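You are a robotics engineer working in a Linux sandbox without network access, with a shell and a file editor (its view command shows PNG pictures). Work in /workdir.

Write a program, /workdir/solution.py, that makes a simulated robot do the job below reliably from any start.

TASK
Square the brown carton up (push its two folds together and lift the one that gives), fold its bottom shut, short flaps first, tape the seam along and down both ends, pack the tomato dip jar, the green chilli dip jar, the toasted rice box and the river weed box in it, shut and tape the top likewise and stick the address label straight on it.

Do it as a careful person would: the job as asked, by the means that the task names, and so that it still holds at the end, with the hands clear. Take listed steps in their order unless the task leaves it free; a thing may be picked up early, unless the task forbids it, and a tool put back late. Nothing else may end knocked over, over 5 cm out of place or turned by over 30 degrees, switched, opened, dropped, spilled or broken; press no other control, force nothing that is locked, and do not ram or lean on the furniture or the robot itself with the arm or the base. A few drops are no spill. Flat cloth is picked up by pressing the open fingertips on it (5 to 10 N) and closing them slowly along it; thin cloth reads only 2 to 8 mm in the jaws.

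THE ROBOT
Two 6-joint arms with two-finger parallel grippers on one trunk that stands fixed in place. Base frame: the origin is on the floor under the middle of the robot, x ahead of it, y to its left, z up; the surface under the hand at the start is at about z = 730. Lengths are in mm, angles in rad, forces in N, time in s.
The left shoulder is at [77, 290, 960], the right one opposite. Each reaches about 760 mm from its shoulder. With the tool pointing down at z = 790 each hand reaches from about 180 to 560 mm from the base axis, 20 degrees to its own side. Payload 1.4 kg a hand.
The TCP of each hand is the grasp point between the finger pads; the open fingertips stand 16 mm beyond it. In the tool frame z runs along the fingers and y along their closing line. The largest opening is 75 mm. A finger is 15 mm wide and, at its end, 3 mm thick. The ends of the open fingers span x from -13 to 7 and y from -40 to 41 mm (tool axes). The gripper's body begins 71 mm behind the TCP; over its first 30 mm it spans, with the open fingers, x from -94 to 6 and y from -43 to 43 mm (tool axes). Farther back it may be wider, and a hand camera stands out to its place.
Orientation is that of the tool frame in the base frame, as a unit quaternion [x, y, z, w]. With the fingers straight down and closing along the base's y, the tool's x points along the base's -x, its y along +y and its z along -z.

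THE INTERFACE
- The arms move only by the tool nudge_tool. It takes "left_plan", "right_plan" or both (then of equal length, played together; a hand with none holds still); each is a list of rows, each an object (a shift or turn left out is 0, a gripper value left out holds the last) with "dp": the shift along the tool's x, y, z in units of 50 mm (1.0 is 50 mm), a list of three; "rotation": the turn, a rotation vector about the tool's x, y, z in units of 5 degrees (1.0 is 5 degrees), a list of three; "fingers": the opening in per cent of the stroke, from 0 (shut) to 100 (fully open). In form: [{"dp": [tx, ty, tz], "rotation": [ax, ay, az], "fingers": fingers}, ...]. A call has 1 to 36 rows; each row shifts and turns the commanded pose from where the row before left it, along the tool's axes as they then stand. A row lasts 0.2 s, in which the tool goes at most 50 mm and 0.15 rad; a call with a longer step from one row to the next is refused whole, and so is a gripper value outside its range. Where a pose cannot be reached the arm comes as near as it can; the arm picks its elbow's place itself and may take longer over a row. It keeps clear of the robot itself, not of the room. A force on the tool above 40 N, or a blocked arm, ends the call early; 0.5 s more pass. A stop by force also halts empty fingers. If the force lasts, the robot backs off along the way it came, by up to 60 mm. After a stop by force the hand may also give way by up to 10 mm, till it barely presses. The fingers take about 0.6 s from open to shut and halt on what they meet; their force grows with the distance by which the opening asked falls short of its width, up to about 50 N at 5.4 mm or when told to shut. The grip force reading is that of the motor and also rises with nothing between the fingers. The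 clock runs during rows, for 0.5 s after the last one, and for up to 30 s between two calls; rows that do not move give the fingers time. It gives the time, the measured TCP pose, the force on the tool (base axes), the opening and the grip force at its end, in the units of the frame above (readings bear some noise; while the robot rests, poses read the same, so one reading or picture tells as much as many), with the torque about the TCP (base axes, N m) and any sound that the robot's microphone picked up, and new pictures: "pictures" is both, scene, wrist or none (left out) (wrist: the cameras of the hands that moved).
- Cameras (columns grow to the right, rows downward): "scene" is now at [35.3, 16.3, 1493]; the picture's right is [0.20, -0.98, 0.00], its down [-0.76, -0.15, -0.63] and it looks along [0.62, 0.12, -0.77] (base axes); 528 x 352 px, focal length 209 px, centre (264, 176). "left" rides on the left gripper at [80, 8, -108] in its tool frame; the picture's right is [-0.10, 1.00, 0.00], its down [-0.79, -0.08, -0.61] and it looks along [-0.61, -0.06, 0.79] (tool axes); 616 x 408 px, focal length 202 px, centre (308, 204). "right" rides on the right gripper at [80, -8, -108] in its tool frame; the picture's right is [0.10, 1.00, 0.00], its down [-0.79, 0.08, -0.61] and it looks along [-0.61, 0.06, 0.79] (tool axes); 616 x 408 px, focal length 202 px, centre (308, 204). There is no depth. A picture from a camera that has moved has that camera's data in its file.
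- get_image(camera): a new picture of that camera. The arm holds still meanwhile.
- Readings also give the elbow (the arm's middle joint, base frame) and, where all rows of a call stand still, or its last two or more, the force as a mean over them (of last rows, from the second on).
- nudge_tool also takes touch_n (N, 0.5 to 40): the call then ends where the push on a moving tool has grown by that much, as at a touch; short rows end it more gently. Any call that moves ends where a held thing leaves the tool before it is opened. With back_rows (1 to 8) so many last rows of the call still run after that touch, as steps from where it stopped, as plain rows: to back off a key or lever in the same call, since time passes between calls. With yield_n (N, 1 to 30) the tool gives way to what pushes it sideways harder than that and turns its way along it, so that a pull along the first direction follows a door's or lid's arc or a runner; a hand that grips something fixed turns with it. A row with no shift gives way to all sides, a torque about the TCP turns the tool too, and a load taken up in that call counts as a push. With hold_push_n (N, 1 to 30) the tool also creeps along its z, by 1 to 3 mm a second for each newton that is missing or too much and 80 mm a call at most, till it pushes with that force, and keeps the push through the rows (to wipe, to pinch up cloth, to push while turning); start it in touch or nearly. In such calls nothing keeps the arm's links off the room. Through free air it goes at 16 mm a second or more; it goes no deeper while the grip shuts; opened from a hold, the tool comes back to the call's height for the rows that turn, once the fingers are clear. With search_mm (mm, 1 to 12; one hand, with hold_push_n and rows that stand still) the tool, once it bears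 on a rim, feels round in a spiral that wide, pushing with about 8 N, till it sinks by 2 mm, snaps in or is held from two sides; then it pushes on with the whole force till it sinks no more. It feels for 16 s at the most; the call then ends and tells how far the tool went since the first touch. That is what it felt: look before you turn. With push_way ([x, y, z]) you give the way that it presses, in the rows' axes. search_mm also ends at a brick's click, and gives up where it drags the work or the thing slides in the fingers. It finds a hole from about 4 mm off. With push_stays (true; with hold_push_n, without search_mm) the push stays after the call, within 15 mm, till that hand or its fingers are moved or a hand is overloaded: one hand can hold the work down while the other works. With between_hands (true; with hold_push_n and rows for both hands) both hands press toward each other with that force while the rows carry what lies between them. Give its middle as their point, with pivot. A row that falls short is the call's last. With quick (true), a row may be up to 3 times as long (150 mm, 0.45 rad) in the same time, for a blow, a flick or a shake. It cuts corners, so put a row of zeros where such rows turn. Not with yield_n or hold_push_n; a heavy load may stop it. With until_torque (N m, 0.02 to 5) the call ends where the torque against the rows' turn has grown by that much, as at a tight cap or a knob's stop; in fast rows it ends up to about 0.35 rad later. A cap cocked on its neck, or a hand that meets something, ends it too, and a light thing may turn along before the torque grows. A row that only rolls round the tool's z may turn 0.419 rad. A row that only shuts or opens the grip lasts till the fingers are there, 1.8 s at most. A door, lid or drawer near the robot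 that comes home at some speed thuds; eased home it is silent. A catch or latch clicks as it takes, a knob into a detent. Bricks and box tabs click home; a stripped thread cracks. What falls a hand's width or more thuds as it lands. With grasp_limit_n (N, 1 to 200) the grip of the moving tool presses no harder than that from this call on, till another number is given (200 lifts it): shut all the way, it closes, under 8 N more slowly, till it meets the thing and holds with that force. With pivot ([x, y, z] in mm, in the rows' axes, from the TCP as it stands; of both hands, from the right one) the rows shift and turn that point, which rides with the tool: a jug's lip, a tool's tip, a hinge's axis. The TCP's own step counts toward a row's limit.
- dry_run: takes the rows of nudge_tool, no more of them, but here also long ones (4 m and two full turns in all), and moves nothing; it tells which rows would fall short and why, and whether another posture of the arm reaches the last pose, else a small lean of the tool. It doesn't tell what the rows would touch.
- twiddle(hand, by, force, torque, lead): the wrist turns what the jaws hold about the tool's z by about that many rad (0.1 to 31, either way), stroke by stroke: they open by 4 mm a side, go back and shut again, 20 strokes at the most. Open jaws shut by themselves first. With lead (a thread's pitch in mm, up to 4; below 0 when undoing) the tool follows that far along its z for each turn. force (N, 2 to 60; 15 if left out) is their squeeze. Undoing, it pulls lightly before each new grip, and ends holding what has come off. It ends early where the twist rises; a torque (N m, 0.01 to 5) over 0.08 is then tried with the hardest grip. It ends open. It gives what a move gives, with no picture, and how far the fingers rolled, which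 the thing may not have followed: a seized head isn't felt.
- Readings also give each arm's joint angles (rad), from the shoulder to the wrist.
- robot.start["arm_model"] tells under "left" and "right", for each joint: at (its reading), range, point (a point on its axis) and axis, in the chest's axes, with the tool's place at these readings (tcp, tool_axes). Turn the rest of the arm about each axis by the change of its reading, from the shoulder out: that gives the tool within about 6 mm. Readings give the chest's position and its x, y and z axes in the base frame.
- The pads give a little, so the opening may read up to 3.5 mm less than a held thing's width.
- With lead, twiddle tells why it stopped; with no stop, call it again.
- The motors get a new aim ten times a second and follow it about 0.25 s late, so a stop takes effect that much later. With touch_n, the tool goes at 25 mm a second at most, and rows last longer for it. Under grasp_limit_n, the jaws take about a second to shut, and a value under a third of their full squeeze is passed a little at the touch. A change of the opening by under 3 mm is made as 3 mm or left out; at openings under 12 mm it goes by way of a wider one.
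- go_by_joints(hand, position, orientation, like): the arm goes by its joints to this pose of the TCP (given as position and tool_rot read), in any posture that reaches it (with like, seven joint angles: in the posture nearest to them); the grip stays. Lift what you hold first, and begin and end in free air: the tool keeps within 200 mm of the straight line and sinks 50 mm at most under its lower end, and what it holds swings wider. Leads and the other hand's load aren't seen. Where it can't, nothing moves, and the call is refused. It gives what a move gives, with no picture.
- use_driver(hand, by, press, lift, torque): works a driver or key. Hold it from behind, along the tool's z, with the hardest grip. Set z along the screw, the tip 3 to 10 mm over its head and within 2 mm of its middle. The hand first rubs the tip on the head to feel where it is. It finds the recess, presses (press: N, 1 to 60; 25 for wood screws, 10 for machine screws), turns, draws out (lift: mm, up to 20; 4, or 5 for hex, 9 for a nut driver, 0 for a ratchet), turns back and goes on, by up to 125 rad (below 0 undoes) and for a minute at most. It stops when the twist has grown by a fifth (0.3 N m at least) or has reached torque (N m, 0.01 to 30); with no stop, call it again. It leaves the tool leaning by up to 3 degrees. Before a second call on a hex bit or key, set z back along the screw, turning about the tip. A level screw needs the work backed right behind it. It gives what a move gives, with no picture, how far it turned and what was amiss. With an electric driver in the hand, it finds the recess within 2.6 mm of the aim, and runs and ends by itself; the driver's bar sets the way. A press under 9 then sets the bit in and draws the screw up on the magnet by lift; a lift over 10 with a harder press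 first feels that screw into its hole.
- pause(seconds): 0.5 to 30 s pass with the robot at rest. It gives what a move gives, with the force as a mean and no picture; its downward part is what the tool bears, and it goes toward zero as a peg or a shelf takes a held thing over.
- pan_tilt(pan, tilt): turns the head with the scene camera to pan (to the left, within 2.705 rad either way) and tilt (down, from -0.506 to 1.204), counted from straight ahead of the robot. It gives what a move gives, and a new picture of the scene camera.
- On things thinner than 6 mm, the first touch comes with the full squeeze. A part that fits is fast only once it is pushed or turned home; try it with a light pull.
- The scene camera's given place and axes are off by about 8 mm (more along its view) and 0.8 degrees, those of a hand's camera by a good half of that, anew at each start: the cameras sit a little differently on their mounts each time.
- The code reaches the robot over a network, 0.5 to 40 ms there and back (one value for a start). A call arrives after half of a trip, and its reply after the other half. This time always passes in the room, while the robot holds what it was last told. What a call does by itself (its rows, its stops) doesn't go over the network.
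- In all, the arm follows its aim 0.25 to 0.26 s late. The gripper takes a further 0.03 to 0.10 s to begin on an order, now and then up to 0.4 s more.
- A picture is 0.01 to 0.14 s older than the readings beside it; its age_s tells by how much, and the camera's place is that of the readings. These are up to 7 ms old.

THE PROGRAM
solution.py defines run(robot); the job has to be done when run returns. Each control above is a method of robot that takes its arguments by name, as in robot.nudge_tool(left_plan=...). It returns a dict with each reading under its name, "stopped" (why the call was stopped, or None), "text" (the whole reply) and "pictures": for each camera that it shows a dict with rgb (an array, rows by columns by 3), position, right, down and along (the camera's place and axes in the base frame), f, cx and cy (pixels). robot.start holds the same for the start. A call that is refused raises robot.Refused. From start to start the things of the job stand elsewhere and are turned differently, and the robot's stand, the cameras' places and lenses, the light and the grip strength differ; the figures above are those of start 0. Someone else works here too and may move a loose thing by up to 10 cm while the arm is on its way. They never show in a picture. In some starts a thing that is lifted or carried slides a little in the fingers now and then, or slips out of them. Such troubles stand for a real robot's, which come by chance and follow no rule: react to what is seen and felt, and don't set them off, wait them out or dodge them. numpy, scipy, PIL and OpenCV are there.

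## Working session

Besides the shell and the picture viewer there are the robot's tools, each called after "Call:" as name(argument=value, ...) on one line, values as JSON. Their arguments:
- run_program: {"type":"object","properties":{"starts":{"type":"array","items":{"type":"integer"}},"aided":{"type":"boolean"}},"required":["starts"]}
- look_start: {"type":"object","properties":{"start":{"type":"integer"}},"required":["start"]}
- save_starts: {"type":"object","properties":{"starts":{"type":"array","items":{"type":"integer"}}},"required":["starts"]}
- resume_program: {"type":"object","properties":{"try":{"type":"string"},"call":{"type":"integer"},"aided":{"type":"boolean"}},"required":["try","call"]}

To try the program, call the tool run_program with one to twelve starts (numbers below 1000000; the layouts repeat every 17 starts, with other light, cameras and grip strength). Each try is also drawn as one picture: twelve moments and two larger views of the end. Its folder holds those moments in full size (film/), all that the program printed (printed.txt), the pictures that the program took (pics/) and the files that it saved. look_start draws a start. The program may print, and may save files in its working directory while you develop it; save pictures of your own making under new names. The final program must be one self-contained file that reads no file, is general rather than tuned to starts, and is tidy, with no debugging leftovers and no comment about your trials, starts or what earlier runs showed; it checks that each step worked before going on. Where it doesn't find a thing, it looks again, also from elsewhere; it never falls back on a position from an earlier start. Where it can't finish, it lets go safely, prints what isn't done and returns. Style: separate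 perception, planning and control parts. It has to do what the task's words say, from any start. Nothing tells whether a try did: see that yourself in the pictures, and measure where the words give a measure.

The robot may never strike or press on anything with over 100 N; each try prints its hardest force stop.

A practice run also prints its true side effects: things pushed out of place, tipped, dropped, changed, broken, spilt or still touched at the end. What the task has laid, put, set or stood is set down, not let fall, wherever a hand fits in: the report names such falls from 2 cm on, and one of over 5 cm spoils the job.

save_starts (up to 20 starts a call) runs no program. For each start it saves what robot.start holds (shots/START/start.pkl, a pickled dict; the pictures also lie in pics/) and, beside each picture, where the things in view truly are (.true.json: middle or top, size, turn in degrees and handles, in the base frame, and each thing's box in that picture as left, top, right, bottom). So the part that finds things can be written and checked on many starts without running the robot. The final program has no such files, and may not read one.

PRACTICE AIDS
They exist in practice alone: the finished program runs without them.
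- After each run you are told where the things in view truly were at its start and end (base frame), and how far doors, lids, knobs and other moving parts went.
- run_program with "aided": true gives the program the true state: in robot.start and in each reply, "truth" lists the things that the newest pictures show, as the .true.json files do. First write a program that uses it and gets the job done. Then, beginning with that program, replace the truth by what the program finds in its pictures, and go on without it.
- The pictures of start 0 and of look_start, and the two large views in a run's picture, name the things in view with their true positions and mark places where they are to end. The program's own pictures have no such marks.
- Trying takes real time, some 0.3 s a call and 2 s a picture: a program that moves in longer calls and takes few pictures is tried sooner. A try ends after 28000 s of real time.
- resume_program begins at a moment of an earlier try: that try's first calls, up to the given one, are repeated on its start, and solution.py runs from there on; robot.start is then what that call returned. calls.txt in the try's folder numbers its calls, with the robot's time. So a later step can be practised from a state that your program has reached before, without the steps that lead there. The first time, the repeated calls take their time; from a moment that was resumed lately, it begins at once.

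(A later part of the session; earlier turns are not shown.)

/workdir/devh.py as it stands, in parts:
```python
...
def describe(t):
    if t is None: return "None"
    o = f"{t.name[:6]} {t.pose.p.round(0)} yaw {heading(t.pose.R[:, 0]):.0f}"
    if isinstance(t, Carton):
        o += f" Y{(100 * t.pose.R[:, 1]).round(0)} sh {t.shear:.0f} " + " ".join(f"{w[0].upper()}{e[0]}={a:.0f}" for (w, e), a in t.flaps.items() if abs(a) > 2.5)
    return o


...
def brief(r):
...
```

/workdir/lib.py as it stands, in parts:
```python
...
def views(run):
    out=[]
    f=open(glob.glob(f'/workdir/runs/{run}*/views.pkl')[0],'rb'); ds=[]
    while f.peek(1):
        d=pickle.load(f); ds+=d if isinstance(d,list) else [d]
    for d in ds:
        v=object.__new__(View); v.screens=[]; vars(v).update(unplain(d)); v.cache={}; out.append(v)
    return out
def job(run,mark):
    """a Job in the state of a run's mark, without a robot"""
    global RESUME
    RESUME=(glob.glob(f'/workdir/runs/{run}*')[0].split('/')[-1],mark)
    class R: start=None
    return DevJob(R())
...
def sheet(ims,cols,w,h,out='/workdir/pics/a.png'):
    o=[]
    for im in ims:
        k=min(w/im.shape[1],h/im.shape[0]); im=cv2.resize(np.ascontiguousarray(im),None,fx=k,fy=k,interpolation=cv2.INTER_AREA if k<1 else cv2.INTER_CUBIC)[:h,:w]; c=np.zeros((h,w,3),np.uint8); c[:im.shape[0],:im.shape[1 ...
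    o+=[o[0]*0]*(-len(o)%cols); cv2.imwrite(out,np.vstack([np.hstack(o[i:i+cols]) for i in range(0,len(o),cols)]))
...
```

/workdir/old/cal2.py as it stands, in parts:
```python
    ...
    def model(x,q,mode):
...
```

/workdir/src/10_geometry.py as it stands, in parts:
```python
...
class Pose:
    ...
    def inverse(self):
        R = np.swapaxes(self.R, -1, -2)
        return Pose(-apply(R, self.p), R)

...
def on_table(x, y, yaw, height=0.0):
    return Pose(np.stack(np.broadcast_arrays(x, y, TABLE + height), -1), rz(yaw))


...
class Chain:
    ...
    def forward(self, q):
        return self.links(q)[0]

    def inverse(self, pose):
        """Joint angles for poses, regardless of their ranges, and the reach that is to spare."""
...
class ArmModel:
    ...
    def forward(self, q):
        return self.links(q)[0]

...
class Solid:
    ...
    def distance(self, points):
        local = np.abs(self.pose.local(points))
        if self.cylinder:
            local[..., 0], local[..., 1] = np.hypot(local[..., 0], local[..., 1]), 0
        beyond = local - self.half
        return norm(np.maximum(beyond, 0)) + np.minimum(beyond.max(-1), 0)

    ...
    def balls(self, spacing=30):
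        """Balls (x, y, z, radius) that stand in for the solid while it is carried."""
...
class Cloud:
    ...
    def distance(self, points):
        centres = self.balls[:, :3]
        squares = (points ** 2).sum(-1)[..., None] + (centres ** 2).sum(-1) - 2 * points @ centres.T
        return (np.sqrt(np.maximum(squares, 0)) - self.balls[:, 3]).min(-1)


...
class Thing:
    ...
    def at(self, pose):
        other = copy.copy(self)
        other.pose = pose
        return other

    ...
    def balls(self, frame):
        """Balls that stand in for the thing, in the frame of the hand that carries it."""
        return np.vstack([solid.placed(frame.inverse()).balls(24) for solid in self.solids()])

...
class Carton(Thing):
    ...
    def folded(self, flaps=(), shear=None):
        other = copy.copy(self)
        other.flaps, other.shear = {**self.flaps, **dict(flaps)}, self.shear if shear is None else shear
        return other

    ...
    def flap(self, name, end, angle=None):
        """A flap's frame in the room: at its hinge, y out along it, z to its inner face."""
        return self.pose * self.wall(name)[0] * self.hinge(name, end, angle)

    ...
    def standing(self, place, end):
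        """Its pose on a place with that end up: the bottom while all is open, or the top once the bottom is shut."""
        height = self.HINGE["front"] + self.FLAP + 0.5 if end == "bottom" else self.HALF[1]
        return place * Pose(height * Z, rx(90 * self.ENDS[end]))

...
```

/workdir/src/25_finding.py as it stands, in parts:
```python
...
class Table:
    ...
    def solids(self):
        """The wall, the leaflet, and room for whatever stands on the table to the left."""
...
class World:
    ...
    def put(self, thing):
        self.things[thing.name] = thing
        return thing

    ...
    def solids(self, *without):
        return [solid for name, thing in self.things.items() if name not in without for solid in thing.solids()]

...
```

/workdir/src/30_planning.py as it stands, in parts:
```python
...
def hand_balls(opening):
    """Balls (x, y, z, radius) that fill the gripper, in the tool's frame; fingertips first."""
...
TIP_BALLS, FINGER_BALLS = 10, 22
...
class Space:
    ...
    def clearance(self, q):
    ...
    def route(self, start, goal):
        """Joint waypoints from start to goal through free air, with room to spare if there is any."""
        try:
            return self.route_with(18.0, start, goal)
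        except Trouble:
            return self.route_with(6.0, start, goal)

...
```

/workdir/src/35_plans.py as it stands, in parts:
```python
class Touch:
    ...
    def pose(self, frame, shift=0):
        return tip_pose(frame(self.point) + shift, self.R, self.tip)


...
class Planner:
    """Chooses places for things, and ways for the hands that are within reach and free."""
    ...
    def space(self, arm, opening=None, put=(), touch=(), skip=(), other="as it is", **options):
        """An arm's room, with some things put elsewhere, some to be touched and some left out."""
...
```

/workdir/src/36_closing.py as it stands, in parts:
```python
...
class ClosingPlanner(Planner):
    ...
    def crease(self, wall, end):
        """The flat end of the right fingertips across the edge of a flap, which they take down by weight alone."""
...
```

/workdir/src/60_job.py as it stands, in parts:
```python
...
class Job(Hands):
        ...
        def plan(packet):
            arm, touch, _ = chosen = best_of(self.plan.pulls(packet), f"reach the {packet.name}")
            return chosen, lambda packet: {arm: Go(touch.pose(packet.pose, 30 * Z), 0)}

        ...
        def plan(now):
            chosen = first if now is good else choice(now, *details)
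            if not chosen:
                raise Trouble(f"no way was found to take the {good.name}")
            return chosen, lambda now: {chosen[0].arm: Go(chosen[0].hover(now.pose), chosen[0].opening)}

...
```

```bash
cd /workdir && for s in 18 21 26 31; do echo "--- $s"; grep -n "!! fold1" runs/119_start$s/log.txt | cut -c1-80; done; awk -F'[][]' '$2>=345 && $2<=441' runs/119_start18/log.txt | grep -E "plan crease|find|p\[|!!" | cut -c1-230
```

```text
--- 18
312:[364] !! fold1 Trouble('the fingers came off the back flap') fold_flaps:2940
347:[403] !! fold1 Trouble('the fingers came off the front flap') fold_flaps:294
381:[441] !! fold1 Trouble('the fingers came off the front flap') fold_flaps:294
--- 21
372:[422] !! fold1 Trouble('the fingers came off the front flap') fold_flaps:294
--- 26
256:[307] !! fold1 Trouble('the fingers came off the back flap') fold_flaps:2940
290:[345] !! fold1 Trouble('the fingers came off the back flap') fold_flaps:2940
337:[397] !! fold1 Trouble('the fingers came off the front flap') fold_flaps:294
--- 31
312:[368] !! fold1 Trouble('the fingers came off the front flap') fold_flaps:294
[345]      L [477. -64. 939.] lag[-2.  2. -9.] p[-0. -0. -4.] F[-1.  2.  8.] w2.8
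[346]      L [476. -65. 938.] lag[-1.  2. -7.] p[-0. -0. -4.] F[-2.  2.  6.] w2.8 R [ 420. -120.  945.] lag[2. 1. 4.] w0.0
[349]      L [469. -69. 926.] lag[ -0.   3. -10.] p[-0. -0. -4.] F[-0.  0.  4.] w2.8 J0.13@3
[352] plan crease 0.0s Touch([30.  75.  -1.8] z[ 51. -33. -79.] x[-67. -74. -12.])
[357] find ['right'] carton [ 483. -148.  855.] yaw -54 Y[  -2.    1. -100.] sh 87 Rb=92 Rt=-3 Bb=33 Lb=80 | moved [ 2. -5. -1.] | TRUE carton [ 484. -146.  854.] yaw -54 Y[  -0.    0. -100.] sh 87 Rb=88 Bb=33 Lb=81
[362]      R [ 536. -159.  968.] lag[-0.  0. -3.] p[-0. -0. -3.] F[-2.  1.  3.] w0.0
[363]      R [ 513. -173.  935.] lag[ 6.  3. 13.] p[-0. -0. -6.] F[2. 1. 4.] w0.0
[364]      R [ 505. -177.  906.] lag[ 5. -0. 20.] p[-0. -0. -8.] F[3. 2. 5.] w0.0
[364] !! fold1 Trouble('the fingers came off the back flap') fold_flaps:2940 crease_flap:2981
[378] find ['left'] carton [ 472. -147.  855.] yaw -55 Y[  -1.   -0. -100.] sh 88 Rb=84 Rt=-4 Bb=45 Bt=-3 Lb=76 | moved [ 2. -1. -1.] | TRUE carton [ 474. -146.  854.] yaw -55 Y[  -0.    0. -100.] sh 88 Rb=89 Bb=45 Lb=84
[390] find ['left'] carton [ 480. -131.  854.] yaw -50 Y[  -1.    0. -100.] sh 87 Rb=84 Rt=-6 Bb=45 Lb=76 | moved [-5. -1.  1.] | TRUE carton [ 484. -131.  854.] yaw -50 Y[   0.    0. -100.] sh 87 Rb=89 Bb=45 Lb=84
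[390] plan crease 0.1s Touch([-30.   75.   -1.8] z[ 69.   1. -73.] x[  1. 100.   2.])
[394] find ['right'] carton [510. -93. 855.] yaw -65 Y[  -1.   -0. -100.] sh 87 Rb=86 Rt=-4 Bb=46 Bt=-5 Lb=78 | moved [30. 38.  1.] | TRUE carton [516. -90. 854.] yaw -68 Y[  -0.    0. -100.] sh 87 Rb=89 Bb=44 Lb=84
[394] plan crease 0.1s Touch([-30.   75.   -1.8] z[ 71.  -2. -71.] x[-16. -98. -14.])
[397] find ['right'] carton [516. -92. 853.] yaw -68 Y[  -1.    1. -100.] sh 88 Rb=86 Bb=43 Bt=-7 Lb=78 Lt=3 | moved [ 5.  1. -2.] | TRUE carton [516. -90. 854.] yaw -68 Y[   0.   -0. -100.] sh 87 Rb=89 Bb=44 Lb=84
[402]      R [ 422. -161.  929.] lag[31.  7. 47.] p[-0. -0. -8.] F[-0.  1.  1.] w0.0
[403]      R [ 456. -147.  918.] lag[34.  7. 48.] p[-0. -0. -8.] F[-1.  0.  2.] w0.0
[403] !! fold1 Trouble('the fingers came off the front flap') fold_flaps:2941 crease_flap:2981
[417] find ['left'] carton [527. -89. 853.] yaw -70 Y[  -1.   -0. -100.] sh 88 Rb=84 Bb=44 Bt=-12 Lb=80 | moved [ 4. -4. -2.] | TRUE carton [529. -86. 854.] yaw -69 Y[   0.    0. -100.] sh 88 Rb=88 Bb=44 Lb=84
[431] find ['left'] carton [ 479. -127.  853.] yaw -50 Y[  -2.    0. -100.] sh 86 Ft=3 Rb=85 Rt=-4 Bb=44 Bt=-6 Lb=80 Lt=3 | moved [-6.  3. -1.] | TRUE carton [ 485. -131.  854.] yaw -50 Y[  -0.    0. -100.] sh 88 Rb=89 Bb=44 Lb=84
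[431] plan crease 0.1s Touch([-30.   75.   -1.8] z[ 69.   2. -73.] x[  0. 100.   2.])
[435] find ['right'] carton [508. -92. 854.] yaw -66 Y[  -1.   -0. -100.] sh 87 Rb=86 Rt=-3 Bb=45 Bt=-7 Lb=84 | moved [29. 35.  1.] | TRUE carton [512. -89. 854.] yaw -68 Y[   0.    0. -100.] sh 88 Rb=88 Bb=44 Lb=84
[435] plan crease 0.1s Touch([-30.   75.   -1.8] z[ 44.  55. -71.] x[-85.  51. -14.])
[438] find ['right'] carton [510. -90. 856.] yaw -68 Y[  -2.    0. -100.] sh 87 Rb=87 Bb=45 Bt=-9 Lb=87 | moved [2. 1. 1.] | TRUE carton [512. -89. 854.] yaw -68 Y[   0.    0. -100.] sh 88 Rb=88 Bb=44 Lb=84
[440]      R [ 428. -160.  936.] lag[21. 13. 43.] p[-0. -0. -8.] F[-1. -1. -0.] w0.0
[441]      R [ 457. -149.  920.] lag[27. 17. 49.] p[-0. -0. -8.] F[-2. -0. -1.] w0.0
[441] !! fold1 Trouble('the fingers came off the front flap') fold_flaps:2941 crease_flap:2981
```

```bash
cd /workdir && sed -n '/^class Carton/,/^class [A-Z]/p' src/10_geometry.py | head -190
```

```text
class Carton(Thing):
    """The carton. Its frame lies in the middle of the squared walls: x runs from the
    left wall to the right, y from the bottom to the top, z from front to back."""
    LENGTH, WIDTH, CARD, FLAP = 210.0, 150.0, 3.5, 75.0
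    HINGE = {"front": 48.0, "right": 44.5, "back": 48.0, "left": 44.5}
    ENDS = {"bottom": -1, "top": 1}
    HALF = vec(LENGTH / 2 + CARD, 48 + CARD / 2, WIDTH / 2 + CARD)
    FLAT, WEIGHT, GIRTH = 2.1, 1.0, 3.0
    taped = ()

    def __init__(self, pose=on_table(0, 0, 0, HALF[2] + 2.2), shear=FLAT):
        self.name, self.paints, self.turns = "carton", ["card", "tape"], range(-90, 90, 6)
        self.pose, self.shear = pose, shear
        self.flaps = {(wall, end): 0.0 for wall in self.HINGE for end in self.ENDS}

    def folded(self, flaps=(), shear=None):
        other = copy.copy(self)
        other.flaps, other.shear = {**self.flaps, **dict(flaps)}, self.shear if shear is None else shear
        return other

    def changed(self, change):
        """After the pose, a change may go on with the shear and the eight flaps."""
        other = super().changed(change)
        if len(change) == 6:
            return other
        return other.folded({key: angle + step for (key, angle), step in zip(self.flaps.items(), change[7:])
                             if key[1] not in self.taped}, self.shear + change[6] * (not self.taped))

    def sealed(self, end):
        other = self.folded({(wall, end): 90 for wall in self.HINGE}, 90)
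        other.taped = (*self.taped, end)
        return other

    def corners(self):
        """The four upright creases: front left, front right, back right, back left."""
        a, b = vec(-self.LENGTH / 2, 0, -self.WIDTH / 2), vec(self.LENGTH / 2, 0, -self.WIDTH / 2)
        side = self.WIDTH * vec(cos(self.shear), 0, sin(self.shear))
        return [a, b, b + side, a + side]

    def wall(self, name):
        """A wall's frame in the carton's: x along it, y up it, z inward. Also its length."""
        corners, i = self.corners(), list(self.HINGE).index(name)
        a, b = corners[i], corners[(i + 1) % 4]
        R = ry(-(0, self.shear, 180, self.shear + 180)[i])
        return Pose((a + b) / 2 - R[:, 2] * self.CARD / 2, R), norm(b - a)

    def hinge(self, name, end, angle=None):
        sign = self.ENDS[end]
        angle = self.flaps[name, end] if angle is None else angle
        return Pose((0, sign * self.HINGE[name], 0), np.diag([sign, sign, 1.0]) @ rx(angle))

    def flap(self, name, end, angle=None):
        """A flap's frame in the room: at its hinge, y out along it, z to its inner face."""
        return self.pose * self.wall(name)[0] * self.hinge(name, end, angle)

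    def panels(self):
        """The twelve boards as solids in the carton's frame."""
        panels = {}
        for name, hinge in self.HINGE.items():
            frame, length = self.wall(name)
            panels[name, "wall"] = Solid(frame, (length, 2 * hinge, self.CARD))
            for end in self.ENDS:
                panels[name, end] = Solid(frame * self.hinge(name, end) * Pose((0, self.FLAP / 2, 0)),
                                          (length - 2 * self.CARD, self.FLAP, self.CARD))
        return panels

    LOOSE = np.concatenate([[10, 10, 2], np.radians([1.5, 1.5, 6]), [6], [6] * 8])

    def standing(self, place, end):
        """Its pose on a place with that end up: the bottom while all is open, or the top once the bottom is shut."""
        height = self.HINGE["front"] + self.FLAP + 0.5 if end == "bottom" else self.HALF[1]
        return place * Pose(height * Z, rx(90 * self.ENDS[end]))

    def seam(self, end):
        """The frame on the middle of the shut upper end: x runs along the seam to the left, z up."""
        return Pose(self.pose((0, self.ENDS[end] * self.HALF[1], 0)), axes(Z, -self.pose.R[:, 0]))

    def floor(self):
        """The frame on the middle of the upright carton's floor: x runs along it to the right, z up."""
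        return on_table(*self.pose.p[:2], heading(self.pose.R[:, 0]), 2 * self.CARD)

    def contains(self, good):
        return bool((np.abs(self.floor().local(good.pose.p)[:2]) < self.HALF[::2] - 10).all())

    def relaxed(self):
        """The carton after the flaps that no tape holds have sprung back."""
        return self.folded({(wall, end): min(angle, 85 if wall in ("left", "right") else 48)
                            for (wall, end), angle in self.flaps.items() if end not in self.taped})

    def variants(self):
        """The states in which trouble may have left the carton, the likeliest first."""
        if max(self.flaps[wall, "top"] for wall in self.HINGE) > 30:
            return [self.relaxed(), self]
        place = on_table(*self.pose.p[:2], heading(self.pose.R[:, 0]))
        ends = [self.HALF[1] if self.flaps["front", end] > 45 else 123.5 for end in self.ENDS]
        rolled = [self.relaxed().folded(shear=88).at(place * Pose(height * Z, rx(angle)))
                  for angle, height in ((0, self.HALF[2]), (90, ends[0]), (180, self.HALF[2]), (-90, ends[1]))]
        sheared = [self.folded(shear=shear) for shear in (self.FLAT, 20, 40, 65) if self.pose.R[2, 2] > 0.9 and not self.taped]
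        return [self.relaxed(), self, *sheared, *sorted(rolled, key=lambda other: self.pose.gap(other.pose)[1])]

    @staticmethod
    def long_walls(end):
        """The near and the far wall of the carton at the work place, with that end up."""
        return ("front", "back")[::-Carton.ENDS[end]]

    @staticmethod
    def rest_after(angle):
        """The angle that a flap springs back to after it was bent."""
        return 0.6 * np.sign(angle) * max(0, abs(angle) - 10)

    @staticmethod
    def bending_force(angle, rest):
        """The force near a short flap's edge that bends it from its rest to an angle."""
        return 0.4 + 0.1 * min(angle - rest, 0.4 * angle + 6, 47)

    def pushed_to(self, name, end, tool):
        """The angle to which the shut fingers at a pose have pushed a flap."""
        _, out, inward = self.flap(name, end, 0).local(tool(FINGER)).T
        reach = np.hypot(out, inward)
        angles = np.degrees(np.arctan2(inward, out) + self.CARD / 2 / reach)
        return wrap(angles[reach <= max(self.FLAP, reach.min() + 1)] - 90).max() + 90

    def gripped_at(self, name, end, tool):
        """The angle of a flap that lies between the pads of a tool."""
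        _, out, inward = self.flap(name, end, 0).R.T @ tool.R[:, 1]
        return (np.degrees(np.arctan2(-out, inward)) + 60) % 180 - 60

    def outline(self):
        """Points round the flat carton, in its frame."""
        x, y = grid(np.linspace(-105, 255, 9), np.linspace(-123, 123, 7))
        return np.column_stack([x, y, 0 * x + 6 - self.HALF[2]])[(np.abs(x - 75) > 179) | (np.abs(y) > 122)]

    @property
    def shape(self):
        return list(self.panels().values())

    marks = shape
```

```bash
cd /workdir && awk -F'[][]' '$2>=379 && $2<=397' runs/119_start18/log.txt | cut -c1-200; sed -n '/def keep_in_place/,/^    def [a-z_]*(self.*$/p' src/60_job.py; sed -n '/def bring_to_place/,$p' src/60_job.py
```

```text
[379]      L [ 389. -167.  982.] lag[ 2.  0. -1.] w39.5
[380]      L [ 391. -167.  982.] lag[ 0.  0. -1.] w39.5
[381]      L [ 414. -202.  944.] lag[2. 1. 2.] w39.5
[382]      L [ 415. -202.  946.] lag[0. 1. 0.] w2.4
[383]      L [ 429. -189.  958.] lag[ 4. -0.  8.] w2.4
[384]      L [ 431. -192.  946.] lag[ 2.  3. -2.] w2.4
[385]      L [ 432. -191.  946.] lag[ 1.  2. -2.] w2.4
[386]      L [ 433. -190.  947.] lag[ 0.  1. -2.] w2.4
[387]      L [ 434. -190.  944.] lag[-1.  0.  0.] w29.7
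[388]      L [ 406. -158.  982.] lag[-3.  3.  1.] w29.7
[390] find ['left'] carton [ 480. -131.  854.] yaw -50 Y[  -1.    0. -100.] sh 87 Rb=84 Rt=-6 Bb=45 Lb=76 | moved [-5. -1.  1.] | TRUE carton [ 484. -131.  854.] yaw -50 Y[   0.    0. -100.] sh 87 Rb=
[390] plan crease 0.1s Touch([-30.   75.   -1.8] z[ 69.   1. -73.] x[  1. 100.   2.])
[391]      L [238. 431. 984.] lag[-3.  1.  1.] w29.7
[392]      R [ 437. -199.  991.] lag[ 1. -3.  1.] w0.0
[394] find ['right'] carton [510. -93. 855.] yaw -65 Y[  -1.   -0. -100.] sh 87 Rb=86 Rt=-4 Bb=46 Bt=-5 Lb=78 | moved [30. 38.  1.] | TRUE carton [516. -90. 854.] yaw -68 Y[  -0.    0. -100.] sh 87 Rb
[394] plan crease 0.1s Touch([-30.   75.   -1.8] z[ 71.  -2. -71.] x[-16. -98. -14.])
[395]      R [ 453. -156.  997.] lag[-0.  0. -4.] w0.0
[397] find ['right'] carton [516. -92. 853.] yaw -68 Y[  -1.    1. -100.] sh 88 Rb=86 Bb=43 Bt=-7 Lb=78 Lt=3 | moved [ 5.  1. -2.] | TRUE carton [516. -90. 854.] yaw -68 Y[   0.   -0. -100.] sh 87 Rb=
    def keep_in_place(self, end):
        """Bring the carton back if it has strayed far, or at all after trouble."""
        self.bring_to_place(end, 1.0 if self.attempt else 2.0)

    def carry_by_flap(self, end, goal):
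    def bring_to_place(self, end, slack=1.0):
        """Take the standing carton to the work place, unless it is there but for some slack."""
        goal = self.carton.standing(self.place, end)
        for _ in range(4):
            if np.all(np.less(self.carton.pose.gap(goal), slack * vec(14, 0.1))):
                return
            self.clear_work_place()
            if self.world.packed or min(self.carton.flaps[wall, end] for wall in Carton.long_walls(end)) > 20:
                self.lead_pinched(20 * Carton.ENDS[end] * Y, lambda carton: carton.pose.towards(goal, np.linspace(0, 1, 3)))
            else:
                self.carry_by_flap(end, goal)
        raise Trouble("the carton could not be brought to the work place")

    def keep_in_place(self, end):
        """Bring the carton back if it has strayed far, or at all after trouble."""
        self.bring_to_place(end, 1.0 if self.attempt else 2.0)

    def carry_by_flap(self, end, goal):
        def plan(carton):
            wall, hold = chosen = self.plan.shift(end, goal)
            return chosen, lambda carton: {hold.arm: Go(hold.hover(carton.flap(wall, end)), hold.opening)}

        carton, (wall, hold) = self.approach("carton", plan, spread=Carton.LOOSE)
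        self.move(hold.arm, carton.flap(wall, end) * hold.pose, speed=80)
        self.grip_card(hold)
        self.move(hold.arm, [(carton.at(carton.pose.towards(goal, part)).flap(wall, end) * hold.pose).moved(22 * Z)
                             for part in np.linspace(0, 1, 4)], speed=100)
        self.stand(carton.at(goal), wall, end, hold)
```

```bash
cd /workdir && cat src/30_planning.py
```

```text
# ======================================================================
# Planning
# ======================================================================

def hand_balls(opening):
    """Balls (x, y, z, radius) that fill the gripper, in the tool's frame; fingertips first."""
    balls = []
    for z, xs, out, radius in ((13, (-9, 2), 1.5, 3), (4, (-14, -6, 2), 1.5, 4), (-10, (-25, -12, 0), 2, 6),
                               (-28, (-44, -24, -3), 5, 9), (-55, (-80, -57, -33, -8), 11, 14)):
        balls += [(x, side * (opening / 2 + out), z, radius) for side in (1, -1) for x in xs]
    balls += [(x, y, -84, 16) for x in (-80, -56, -32, -8) for y in (-29, 0, 29)]
    balls += [(-44, 0, z, 31) for z in (-115, -140, -170)]
    balls += [(x, 0, -118, 10) for x in (0, 25, 50)] + [(86, 0, -116, 24)]
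    return np.array(balls, float)


TIP_BALLS, FINGER_BALLS = 10, 22
ARM_RADII = vec(34, 44, 36, 36, 38, 40, 58, 42, 42)


def body_balls(model, q, opening, held=None):
    """Centres and radii of the balls that fill an arm and what it holds."""
    tool, points, directions = model.links(q)
    hand = hand_balls(opening)
    hand = hand if held is None else np.vstack([hand, held])
    centres = tool.p[..., None, :] + hand[:, :3] @ np.swapaxes(tool.R, -1, -2)
    shoulder, elbow, wrist, swivel = np.moveaxis(points[..., 1:5, :], -2, 0)
    arm = [swivel - 68 * model.chain.side * directions[..., 4, :]]
    arm += [wrist + (elbow - wrist) * part for part in (0, 0.2, 0.4, 0.6, 0.8, 1)]
    arm += [elbow + (shoulder - elbow) * part for part in (0.3, 0.6)]
    return np.concatenate([centres, np.stack(arm, -2)], -2), np.concatenate([hand[:, 3], ARM_RADII])


def joined(balls):
    """Rows of sets of balls as one set."""
    centres, radii = balls
    return centres.reshape(-1, 3), np.tile(radii, len(centres))


def distance_to(solids, centres, radii):
    """The least distance of each set of balls from some solids."""
    least = np.full(centres.shape[:-2], 200.0)
    low, high = centres.min(tuple(range(centres.ndim - 1))), centres.max(tuple(range(centres.ndim - 1)))
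    for solid in solids:
        reach = np.abs(solid.pose.R) @ solid.half + 120
        if (solid.pose.p + reach > low).all() and (solid.pose.p - reach < high).all():
            least = np.minimum(least, (solid.distance(centres) - radii).min(-1))
    return least


def distance_between(first, second):
    """The least distance between two sets of balls."""
    (a, a_radii), (b, b_radii) = first, second
    squares = (a ** 2).sum(-1)[..., None] + (b ** 2).sum(-1)[..., None, :] - 2 * a @ np.swapaxes(b, -1, -2)
    return (np.sqrt(np.maximum(squares, 0)) - a_radii[:, None] - b_radii).min((-1, -2))


class Space:
    """The room as one arm finds it.

    The whole arm keeps off the solids, and off the balls of the other arm. The first
    few balls of the fingers, and what the hand holds, may touch what is near."""
    BODY = [Solid(Pose((-20, 0, 868)), (390, 1000, 56)), Solid(Pose((0, 0, 1200)), (80, 80, 620), True)]

    def __init__(self, model, opening, solids, near=(), other=None, held=None, free_balls=TIP_BALLS):
        self.model, self.opening, self.other, self.held = model, opening, other, held
        self.solids, self.near, self.free_balls = [*self.BODY, *solids], list(near), free_balls

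    def balls(self, q):
        return body_balls(self.model, q, self.opening, self.held)

    def clearance(self, q):
        centres, radii = self.balls(q)
        least = distance_to(self.solids, centres, radii)
        if self.near:
            rest = np.r_[self.free_balls:len(hand_balls(0)), -len(ARM_RADII):0]
            least = np.minimum(least, distance_to(self.near, centres[..., rest, :], radii[rest]))
        if self.other is not None:
            least = np.minimum(least, distance_between((centres, radii), self.other) - 10)
        return least

    def passable(self, a, b, floor):
        count = 2 + int(np.abs((b - a) * vec(500, 500, 400, 260, 200, 110)).sum() / 22)
        q = np.linspace(a, b, count)
        return (self.clearance(q) >= floor(q)).all()

    def route(self, start, goal):
        """Joint waypoints from start to goal through free air, with room to spare if there is any."""
        try:
            return self.route_with(18.0, start, goal)
        except Trouble:
            return self.route_with(6.0, start, goal)

    def route_with(self, margin, start, goal):
        ends = np.array([start, goal])
        places, slack = self.model.forward(ends), np.minimum(self.clearance(ends), margin) - 1.5

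        def floor(q):
            length, angle = places.gap(self.model.forward(q)[:, None])
            return np.minimum(margin, (slack + 0.1 * (length + 100 * angle)).min(1))

        if self.passable(start, goal, floor):
            return [goal]
        outs, ins = self.escapes(start, floor), self.escapes(goal, floor)
        ways = sorted(([start, a, b, goal] for a in outs for b in ins), key=lambda way: norm(np.diff(way, axis=0)).sum())
        for way in ways:
            if self.passable(way[1], way[2], floor):
                return self.shortened(way, floor)
        way = self.grow_trees(*[max(side, key=lambda q: self.clearance(q)) for side in (outs, ins)], floor)
        return self.shortened([start, *way, goal], floor)

    def escapes(self, q, floor):
        """A posture itself, and those that are freely reached from it by backing and rising."""
        pose = self.model.forward(q)
        back, up = vec((0, 60, 40, 0, 60, 0), (70, 0, 70, 140, 140, 220))
        joints, margin = self.model.inverse(pose.backed(back[:, None]).moved(up[:, None] * Z))
        return [q] + [other for other in joints[margin > 0.03] if self.passable(q, other, floor)]

    def grow_trees(self, start, goal, floor):
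        trees, random = [([start], [None]), ([goal], [None])], np.random.default_rng(0)
        low = np.maximum(np.minimum(start, goal) - 0.9, self.model.chain.low + 0.1)
        high = np.minimum(np.maximum(start, goal) + 0.9, self.model.chain.high - 0.1)

        def extend(tree, target, step):
            nodes, parents = tree
            i = int(np.argmin(norm(np.array(nodes) - target)))
            q = nodes[i] + (target - nodes[i]) * min(1, step / (norm(target - nodes[i]) + 1e-9))
            if not self.passable(nodes[i], q, floor):
                return False
            nodes.append(q)
            parents.append(i)
            return True

        def branch(tree):
            i, way = len(tree[0]) - 1, []
            while i is not None:
                way.append(tree[0][i])
                i = tree[1][i]
            return way

        for n in range(600):
            one, other = trees[n % 2], trees[1 - n % 2]
            target = random.uniform(low, high)
            if n % 4 < 2:
                target = np.clip(random.normal(one[0][random.integers(len(one[0]))], 0.25), low, high)
            if extend(one, target, 0.4) and extend(other, one[0][-1], 9):
                return branch(trees[0])[::-1] + branch(trees[1])[1:]
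        raise Trouble("no free way for the arm was found")

    def shortened(self, way, floor):
        short, i = [], 0
        while i < len(way) - 1:
            i = next(j for j in range(len(way) - 1, i, -1) if j == i + 1 or self.passable(way[i], way[j], floor))
            short.append(way[i])
        return short


class Demand:
    """Rows of tool poses that an arm has to reach, with so much room (mm) and so much play (rad)."""

    def __init__(self, space, poses, room=15.0, play=0.25):
        self.space, self.room = space, room
        self.q, margin = space.model.inverse(Pose.stack(poses, 1))
        self.suppleness = np.minimum(margin.min(1) / play, 1)
        self.suppleness[np.abs(np.diff(self.q, axis=1)).max((1, 2), initial=0) > 2.0] = -1

    def roominess(self, rows):
        return self.space.clearance(self.q[rows]).min(1) / self.room

    def merits(self):
        """How well each row is met: 1 at best, and not above 0 if it is not."""
        merit, reached = self.suppleness.copy(), np.nonzero(self.suppleness > 0)[0]
        for rows in np.split(reached, range(0, len(reached), 200))[1:]:
            merit[rows] = np.minimum(merit[rows], self.roominess(rows))
        return merit


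def ranked(demands, cost, count=1):
    """The best few rows that meet all demands, each with its score: 1 at best, less its cost."""
    merit = np.min([demand.suppleness for demand in demands], 0)
    cost = np.broadcast_to(cost, merit.shape)
    order = np.nonzero((merit > 0) & np.isfinite(cost))[0]
    order, best = order[np.argsort((cost - merit)[order], kind="stable")], []
    for first in range(0, len(order), 60):
        rows = order[first:first + 60]
        if len(best) == count and (merit - cost)[rows[0]] <= best[-1][1]:
            break
        for demand in demands:
            if len(rows):
                merit[rows] = np.minimum(merit[rows], demand.roominess(rows))
                rows = rows[merit[rows] > 0]
        best = sorted(best + list(zip(rows, (merit - cost)[rows])), key=lambda pair: -pair[1])[:count]
    return best


def best_of(options, what):
    """The rest of the option whose first item, its score, is the highest."""
    if not options:
        raise Trouble(f"no way was found to {what}")
    return max(options, key=lambda option: option[0])[1:]


def choose(what, demands, cost):
    return best_of([(score, row) for row, score in ranked(demands, cost)], what)[0]
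```

```bash
cd /workdir && cat lib.py | head -80; ls runs/119_start18 | head; sed -n '392,395p' runs/119_start18/calls.txt | cut -c1-400
```

```text
import glob,pickle,sys,time,json,warnings
warnings.filterwarnings('ignore')
exec(''.join(open(f).read() for f in sorted(glob.glob('/workdir/src/*.py')))+open('/workdir/devh.py').read())
def views(run):
    out=[]
    f=open(glob.glob(f'/workdir/runs/{run}*/views.pkl')[0],'rb'); ds=[]
    while f.peek(1):
        d=pickle.load(f); ds+=d if isinstance(d,list) else [d]
    for d in ds:
        v=object.__new__(View); v.screens=[]; vars(v).update(unplain(d)); v.cache={}; out.append(v)
    return out
def job(run,mark):
    """a Job in the state of a run's mark, without a robot"""
    global RESUME
    RESUME=(glob.glob(f'/workdir/runs/{run}*')[0].split('/')[-1],mark)
    class R: start=None
    return DevJob(R())
def rect(v,F,xr,yr,z=0,sc=3,g=20):
    """picture of view v on plane z of frame F; x right, y up"""
    xs=np.arange(xr[0],xr[1],1/sc); ys=np.arange(yr[1],yr[0],-1/sc)
    P=np.stack([*np.meshgrid(xs,ys),np.full((len(ys),len(xs)),z)],-1)
    uv=(v.project(F(P))[0]-.5).astype(np.float32)
    im=cv2.remap(np.ascontiguousarray(v.rgb[...,::-1]),uv[...,0],uv[...,1],cv2.INTER_CUBIC)
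    if not g: return im
    ov=im.copy()
    for x in range(int(np.ceil(xr[0]/g))*g,int(xr[1]),g):
        u=int((x-xr[0])*sc); cv2.line(ov,(u,0),(u,im.shape[0]),(0,255,255),1); cv2.putText(im,str(x),(u+1,10),0,.35,(255,0,0))
    for y in range(int(np.ceil(yr[0]/g))*g,int(yr[1]),g):
        u=int((yr[1]-y)*sc); cv2.line(ov,(0,u),(im.shape[1],u),(0,255,255),1); cv2.putText(im,str(y),(0,u-1),0,.35,(255,0,0))
    return cv2.addWeighted(ov,.25,im,.75,0)
def draw(f,i=0,sc=2,pad=15):
    s=f.sightings[i]; im=cv2.resize(s.view.rgb[...,::-1],None,fx=sc,fy=sc,interpolation=cv2.INTER_CUBIC)
    for p,g,fo,t in zip(s.pixels,s.good,s.found,s.pixels+s.shifts[:,None]*s.normals):
        cv2.circle(im,tuple(((p*sc-.5)*4).astype(int).tolist()),4,(0,255,255) if g else (0,0,255) if fo else (255,0,0),-1,cv2.LINE_AA,2)
    if not len(s.pixels): return im
    lo=np.maximum(s.pixels.min(0)-pad,0)*sc; hi=(s.pixels.max(0)+pad)*sc
    return im[int(lo[1]):int(hi[1]),int(lo[0]):int(hi[0])]
def sheet(ims,cols,w,h,out='/workdir/pics/a.png'):
    o=[]
    for im in ims:
        k=min(w/im.shape[1],h/im.shape[0]); im=cv2.resize(np.ascontiguousarray(im),None,fx=k,fy=k,interpolation=cv2.INTER_AREA if k<1 else cv2.INTER_CUBIC)[:h,:w]; c=np.zeros((h,w,3),np.uint8); c[:im.shape[0],:im.shape[1]]=im; o.append(c)
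    o+=[o[0]*0]*(-len(o)%cols); cv2.imwrite(out,np.vstack([np.hstack(o[i:i+cols]) for i in range(0,len(o),cols)]))
def world(s):
    w=World(); vars(w).update(unplain(pickle.load(open('/workdir/worlds.pkl','rb'))[s])); return w
def planner(s):
    st=pickle.load(open(f'/workdir/shots/{s}/start.pkl','rb')); L,R=Arm('left',st),Arm('right',st); ARMS.update(left=L,right=R)
    for a in (L,R): a.q_goal=a.model.inverse(Planner.PARKS[a.name])[0]
    return LabellingPlanner(world(s),L,R)
def topmap(w,extra=(),title='',k=.3,pts=()):
    def px(p): return np.stack([(380-p[...,1])*k,(860-p[...,0])*k],-1).astype(np.int32)
    im=np.full((int(760*k),int(1060*k),3),255,np.uint8)
    def poly(P,col,t=1): cv2.polylines(im,[cv2.convexHull(px(P))],True,col,t,cv2.LINE_AA)
    cv2.fillConvexPoly(im,cv2.convexHull(px(w.table.pose(np.c_[Solid.CORNERS[:,:2]*w.table.half,np.zeros(8)]))),(215,240,215))
    f,sp=w.table.leaflet; cv2.line(im,*[tuple(px(f((0,y,0))).tolist()) for y in(-sp/2,sp/2)],(0,0,0),2)
    for so in extra: poly(so.vertices(),(230,170,170))
    for n,t in w.things.items():
        if n in('table','surroundings'): continue
        col=(0,0,255) if 'tomato' in n else (0,160,0) if 'chilli' in n else (0,190,220) if 'rice' in n else (160,160,0) if 'weed' in n else (30,90,160) if n=='carton' else (100,100,100)
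        for so in t.solids(): poly(so.vertices(),col,2 if t.name in [g.name for g in GOODS] else 1)
    for p in pts: cv2.circle(im,tuple(px(p).tolist()),1,(255,0,255),-1)
    for y in(300,-300): cv2.circle(im,tuple(px(vec(110,y)).tolist()),4,(0,0,0),-1)
    cv2.putText(im,str(title),(5,18),0,.6,(0,0,0),2); cv2.rectangle(im,(0,0),(im.shape[1]-1,im.shape[0]-1),(0,0,0)); return im
def fk(s,mark='fail'):
    """planner in the state of a fake run's mark"""
    P=planner(s); vars(P.world).update(unplain(pickle.load(open(f'/tmp/fk/snaps{s}.pkl','rb'))[mark]['world'])); return P
calls.txt
film
film.png
log.txt
pics
printed.txt
snaps.pkl
solution.py
views.pkl
392 530.6 s nudge_tool
393 530.6 s get_image
394 530.7 s get_image
395 536.3 s nudge_tool
```

```bash
cd /workdir && cat > /tmp/s.py <<'E'
from lib import *
j=job('119_start18','up1'); w=j.world
c=w['carton']
c=c.at(c.standing(on_table(484,-131,-50),'bottom')).folded({('right','bottom'):89,('back','bottom'):45,('left','bottom'):84,('front','bottom'):0},87)
print(describe(c)); w.put(c)
for a in (j.left,j.right): a.q_goal=a.model.inverse(Planner.PARKS[a.name])[0] if isinstance(Planner.PARKS[a.name],Pose) else Planner.PARKS[a.name]
t=j.plan.crease('front','bottom'); print(brief(t))
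arm=j.right
q=arm.model.inverse(t.pose(c.flap('front','bottom'),15*Z))[0]
sp=j.plan.space(arm,0)
way=[arm.q_goal]+sp.route(arm.q_goal,q)
for a,b in zip(way,way[1:]):
    Q=np.linspace(a,b,9)
    print(np.round(a,2)*1, '->', b.round(2))
    for qq in Q:
        cen,r=sp.balls(qq[None]); d=np.min([s.distance(cen[0])-r for s in c.solids()],0)
        print('   ',arm.model.forward(qq).p.round(0), 'clear',sp.clearance(qq[None]).round(0),'carton',d.min().round(0),'ball',d.argmin(),len(r))
E
python - < /tmp/s.py; grep -n "PARKS" src/35_plans.py | head -3; sed -n '/def space/,/^    def [a-z]*(self, [a-z]*):$/p' src/35_plans.py | head -30
```

```text
carton [ 484. -131.  854.] yaw -50 Y[   0.    0. -100.] sh 87 Rb=89 Rt=-5 Bb=45 Lb=84
Touch([-30.   75.   -1.8] z[ 69.   1. -73.] x[  2. 100.   2.])
[-1.3 -0.2  1.9  1.   1.6 -0.1] -> [ 0.2 -0.2  2.2  0.4  1.7  1.8]
    [ 130. -560. 1000.] clear [107.] carton 332.0 ball 57 58
    [ 188. -549.  995.] clear [98.] carton 332.0 ball 57 58
    [ 245. -527.  991.] clear [110.] carton 306.0 ball 48 58
    [ 299. -493.  988.] clear [131.] carton 247.0 ball 48 58
    [ 346. -449.  987.] clear [131.] carton 190.0 ball 48 58
    [ 385. -396.  988.] clear [131.] carton 139.0 ball 48 58
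    [ 414. -335.  992.] clear [99.] carton 99.0 ball 1 58
    [ 430. -269.  997.] clear [43.] carton 43.0 ball 1 58
    [ 432. -201. 1003.] clear [13.] carton 13.0 ball 3 58
74:    PARKS = {"left": Pose((230, 430, 1000), down(20, 20)), "right": Pose((130, -560, 1000), down(-70, 20))}
    def space(self, arm, opening=None, put=(), touch=(), skip=(), other="as it is", **options):
        """An arm's room, with some things put elsewhere, some to be touched and some left out."""
        things = {**self.world.things, **{thing.name: thing for thing in put}}
        left_out = [*skip, *[thing.name for thing in touch]]
        return Space(arm.model, arm.opening if opening is None else opening,
                     [solid for name, thing in things.items() if name not in left_out for solid in thing.solids()],
                     [solid for thing in touch for solid in thing.solids()],
                     self.other(arm).balls() if isinstance(other, str) else other, arm.held, **options)

    def retreat(self, arm):
```

```bash
cd /workdir && cat > /tmp/s.py <<'E'
from lib import *
j=job('119_start18','up1'); w=j.world
c=w['carton']
c=c.at(c.standing(on_table(484,-131,-50),'bottom')).folded({('right','bottom'):89,('back','bottom'):45,('left','bottom'):84,('front','bottom'):0},87)
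w.put(c)
V=views('119_start18')
v=[v for v in V if v.n in(389,390) and v.name=='left'][0]
arm=j.left; arm.q_goal=v.q+arm.model.calibration[:6]; arm.fingers=40; arm.width=30
j.right.q_goal=j.right.model.inverse(Planner.PARKS['right'])[0]
print(brief(arm.goal))
q=arm.model.inverse(Planner.PARKS['left'])[0]
sp=j.plan.space(arm,30); sp.held=np.vstack([hand_balls(part * 30)[:FINGER_BALLS] for part in (0, 0.5)])
way=[arm.q_goal]+sp.route(arm.q_goal,q)
for a,b in zip(way,way[1:]):
    Q=np.linspace(a,b,13)
    print(np.round(a,2)*1, '->', b.round(2))
    for qq in Q:
        cen,r=sp.balls(qq[None]); d=np.min([s.distance(cen[0])-r for s in c.solids()],0)
        print('   ',arm.model.forward(qq).p.round(0), 'clear',sp.clearance(qq[None]).round(0),'carton',d.min().round(0),'ball',d.argmin(),len(r))
ims=[v.rgb[...,::-1] for v in V if 389<=v.n<=394]
print([(v.n,v.name) for v in V if 389<=v.n<=394]); sheet(ims,2,600,400)
E
python - < /tmp/s.py
```

```text
<[ 398. -148.  992.] x[-39.  50. -77.] z[ 51. -58. -63.]>
[0.9 0.6 1.3 0.4 1.6 0. ] -> [-0.6 -0.3  2.   1.1  1.5 -0.3]
    [ 398. -148.  992.] clear [3.] carton 3.0 ball 52 102
    [433. -82. 998.] clear [33.] carton 33.0 ball 1 102
    [ 457.  -14. 1003.] clear [36.] carton 36.0 ball 3 102
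    [ 470.   55. 1007.] clear [87.] carton 87.0 ball 3 102
    [ 471.  121. 1010.] clear [130.] carton 143.0 ball 3 102
    [ 463.  184. 1012.] clear [132.] carton 197.0 ball 2 102
    [ 445.  242. 1013.] clear [133.] carton 250.0 ball 2 102
    [ 420.  294. 1013.] clear [134.] carton 301.0 ball 2 102
    [ 388.  338. 1012.] clear [134.] carton 349.0 ball 2 102
    [ 351.  374. 1011.] clear [133.] carton 391.0 ball 2 102
    [ 312.  401. 1008.] clear [133.] carton 429.0 ball 2 102
    [ 271.  420. 1004.] clear [131.] carton 461.0 ball 27 102
    [ 230.  430. 1000.] clear [102.] carton 480.0 ball 101 102
[(389, 'left'), (390, 'scene'), (393, 'right'), (394, 'scene')]
```

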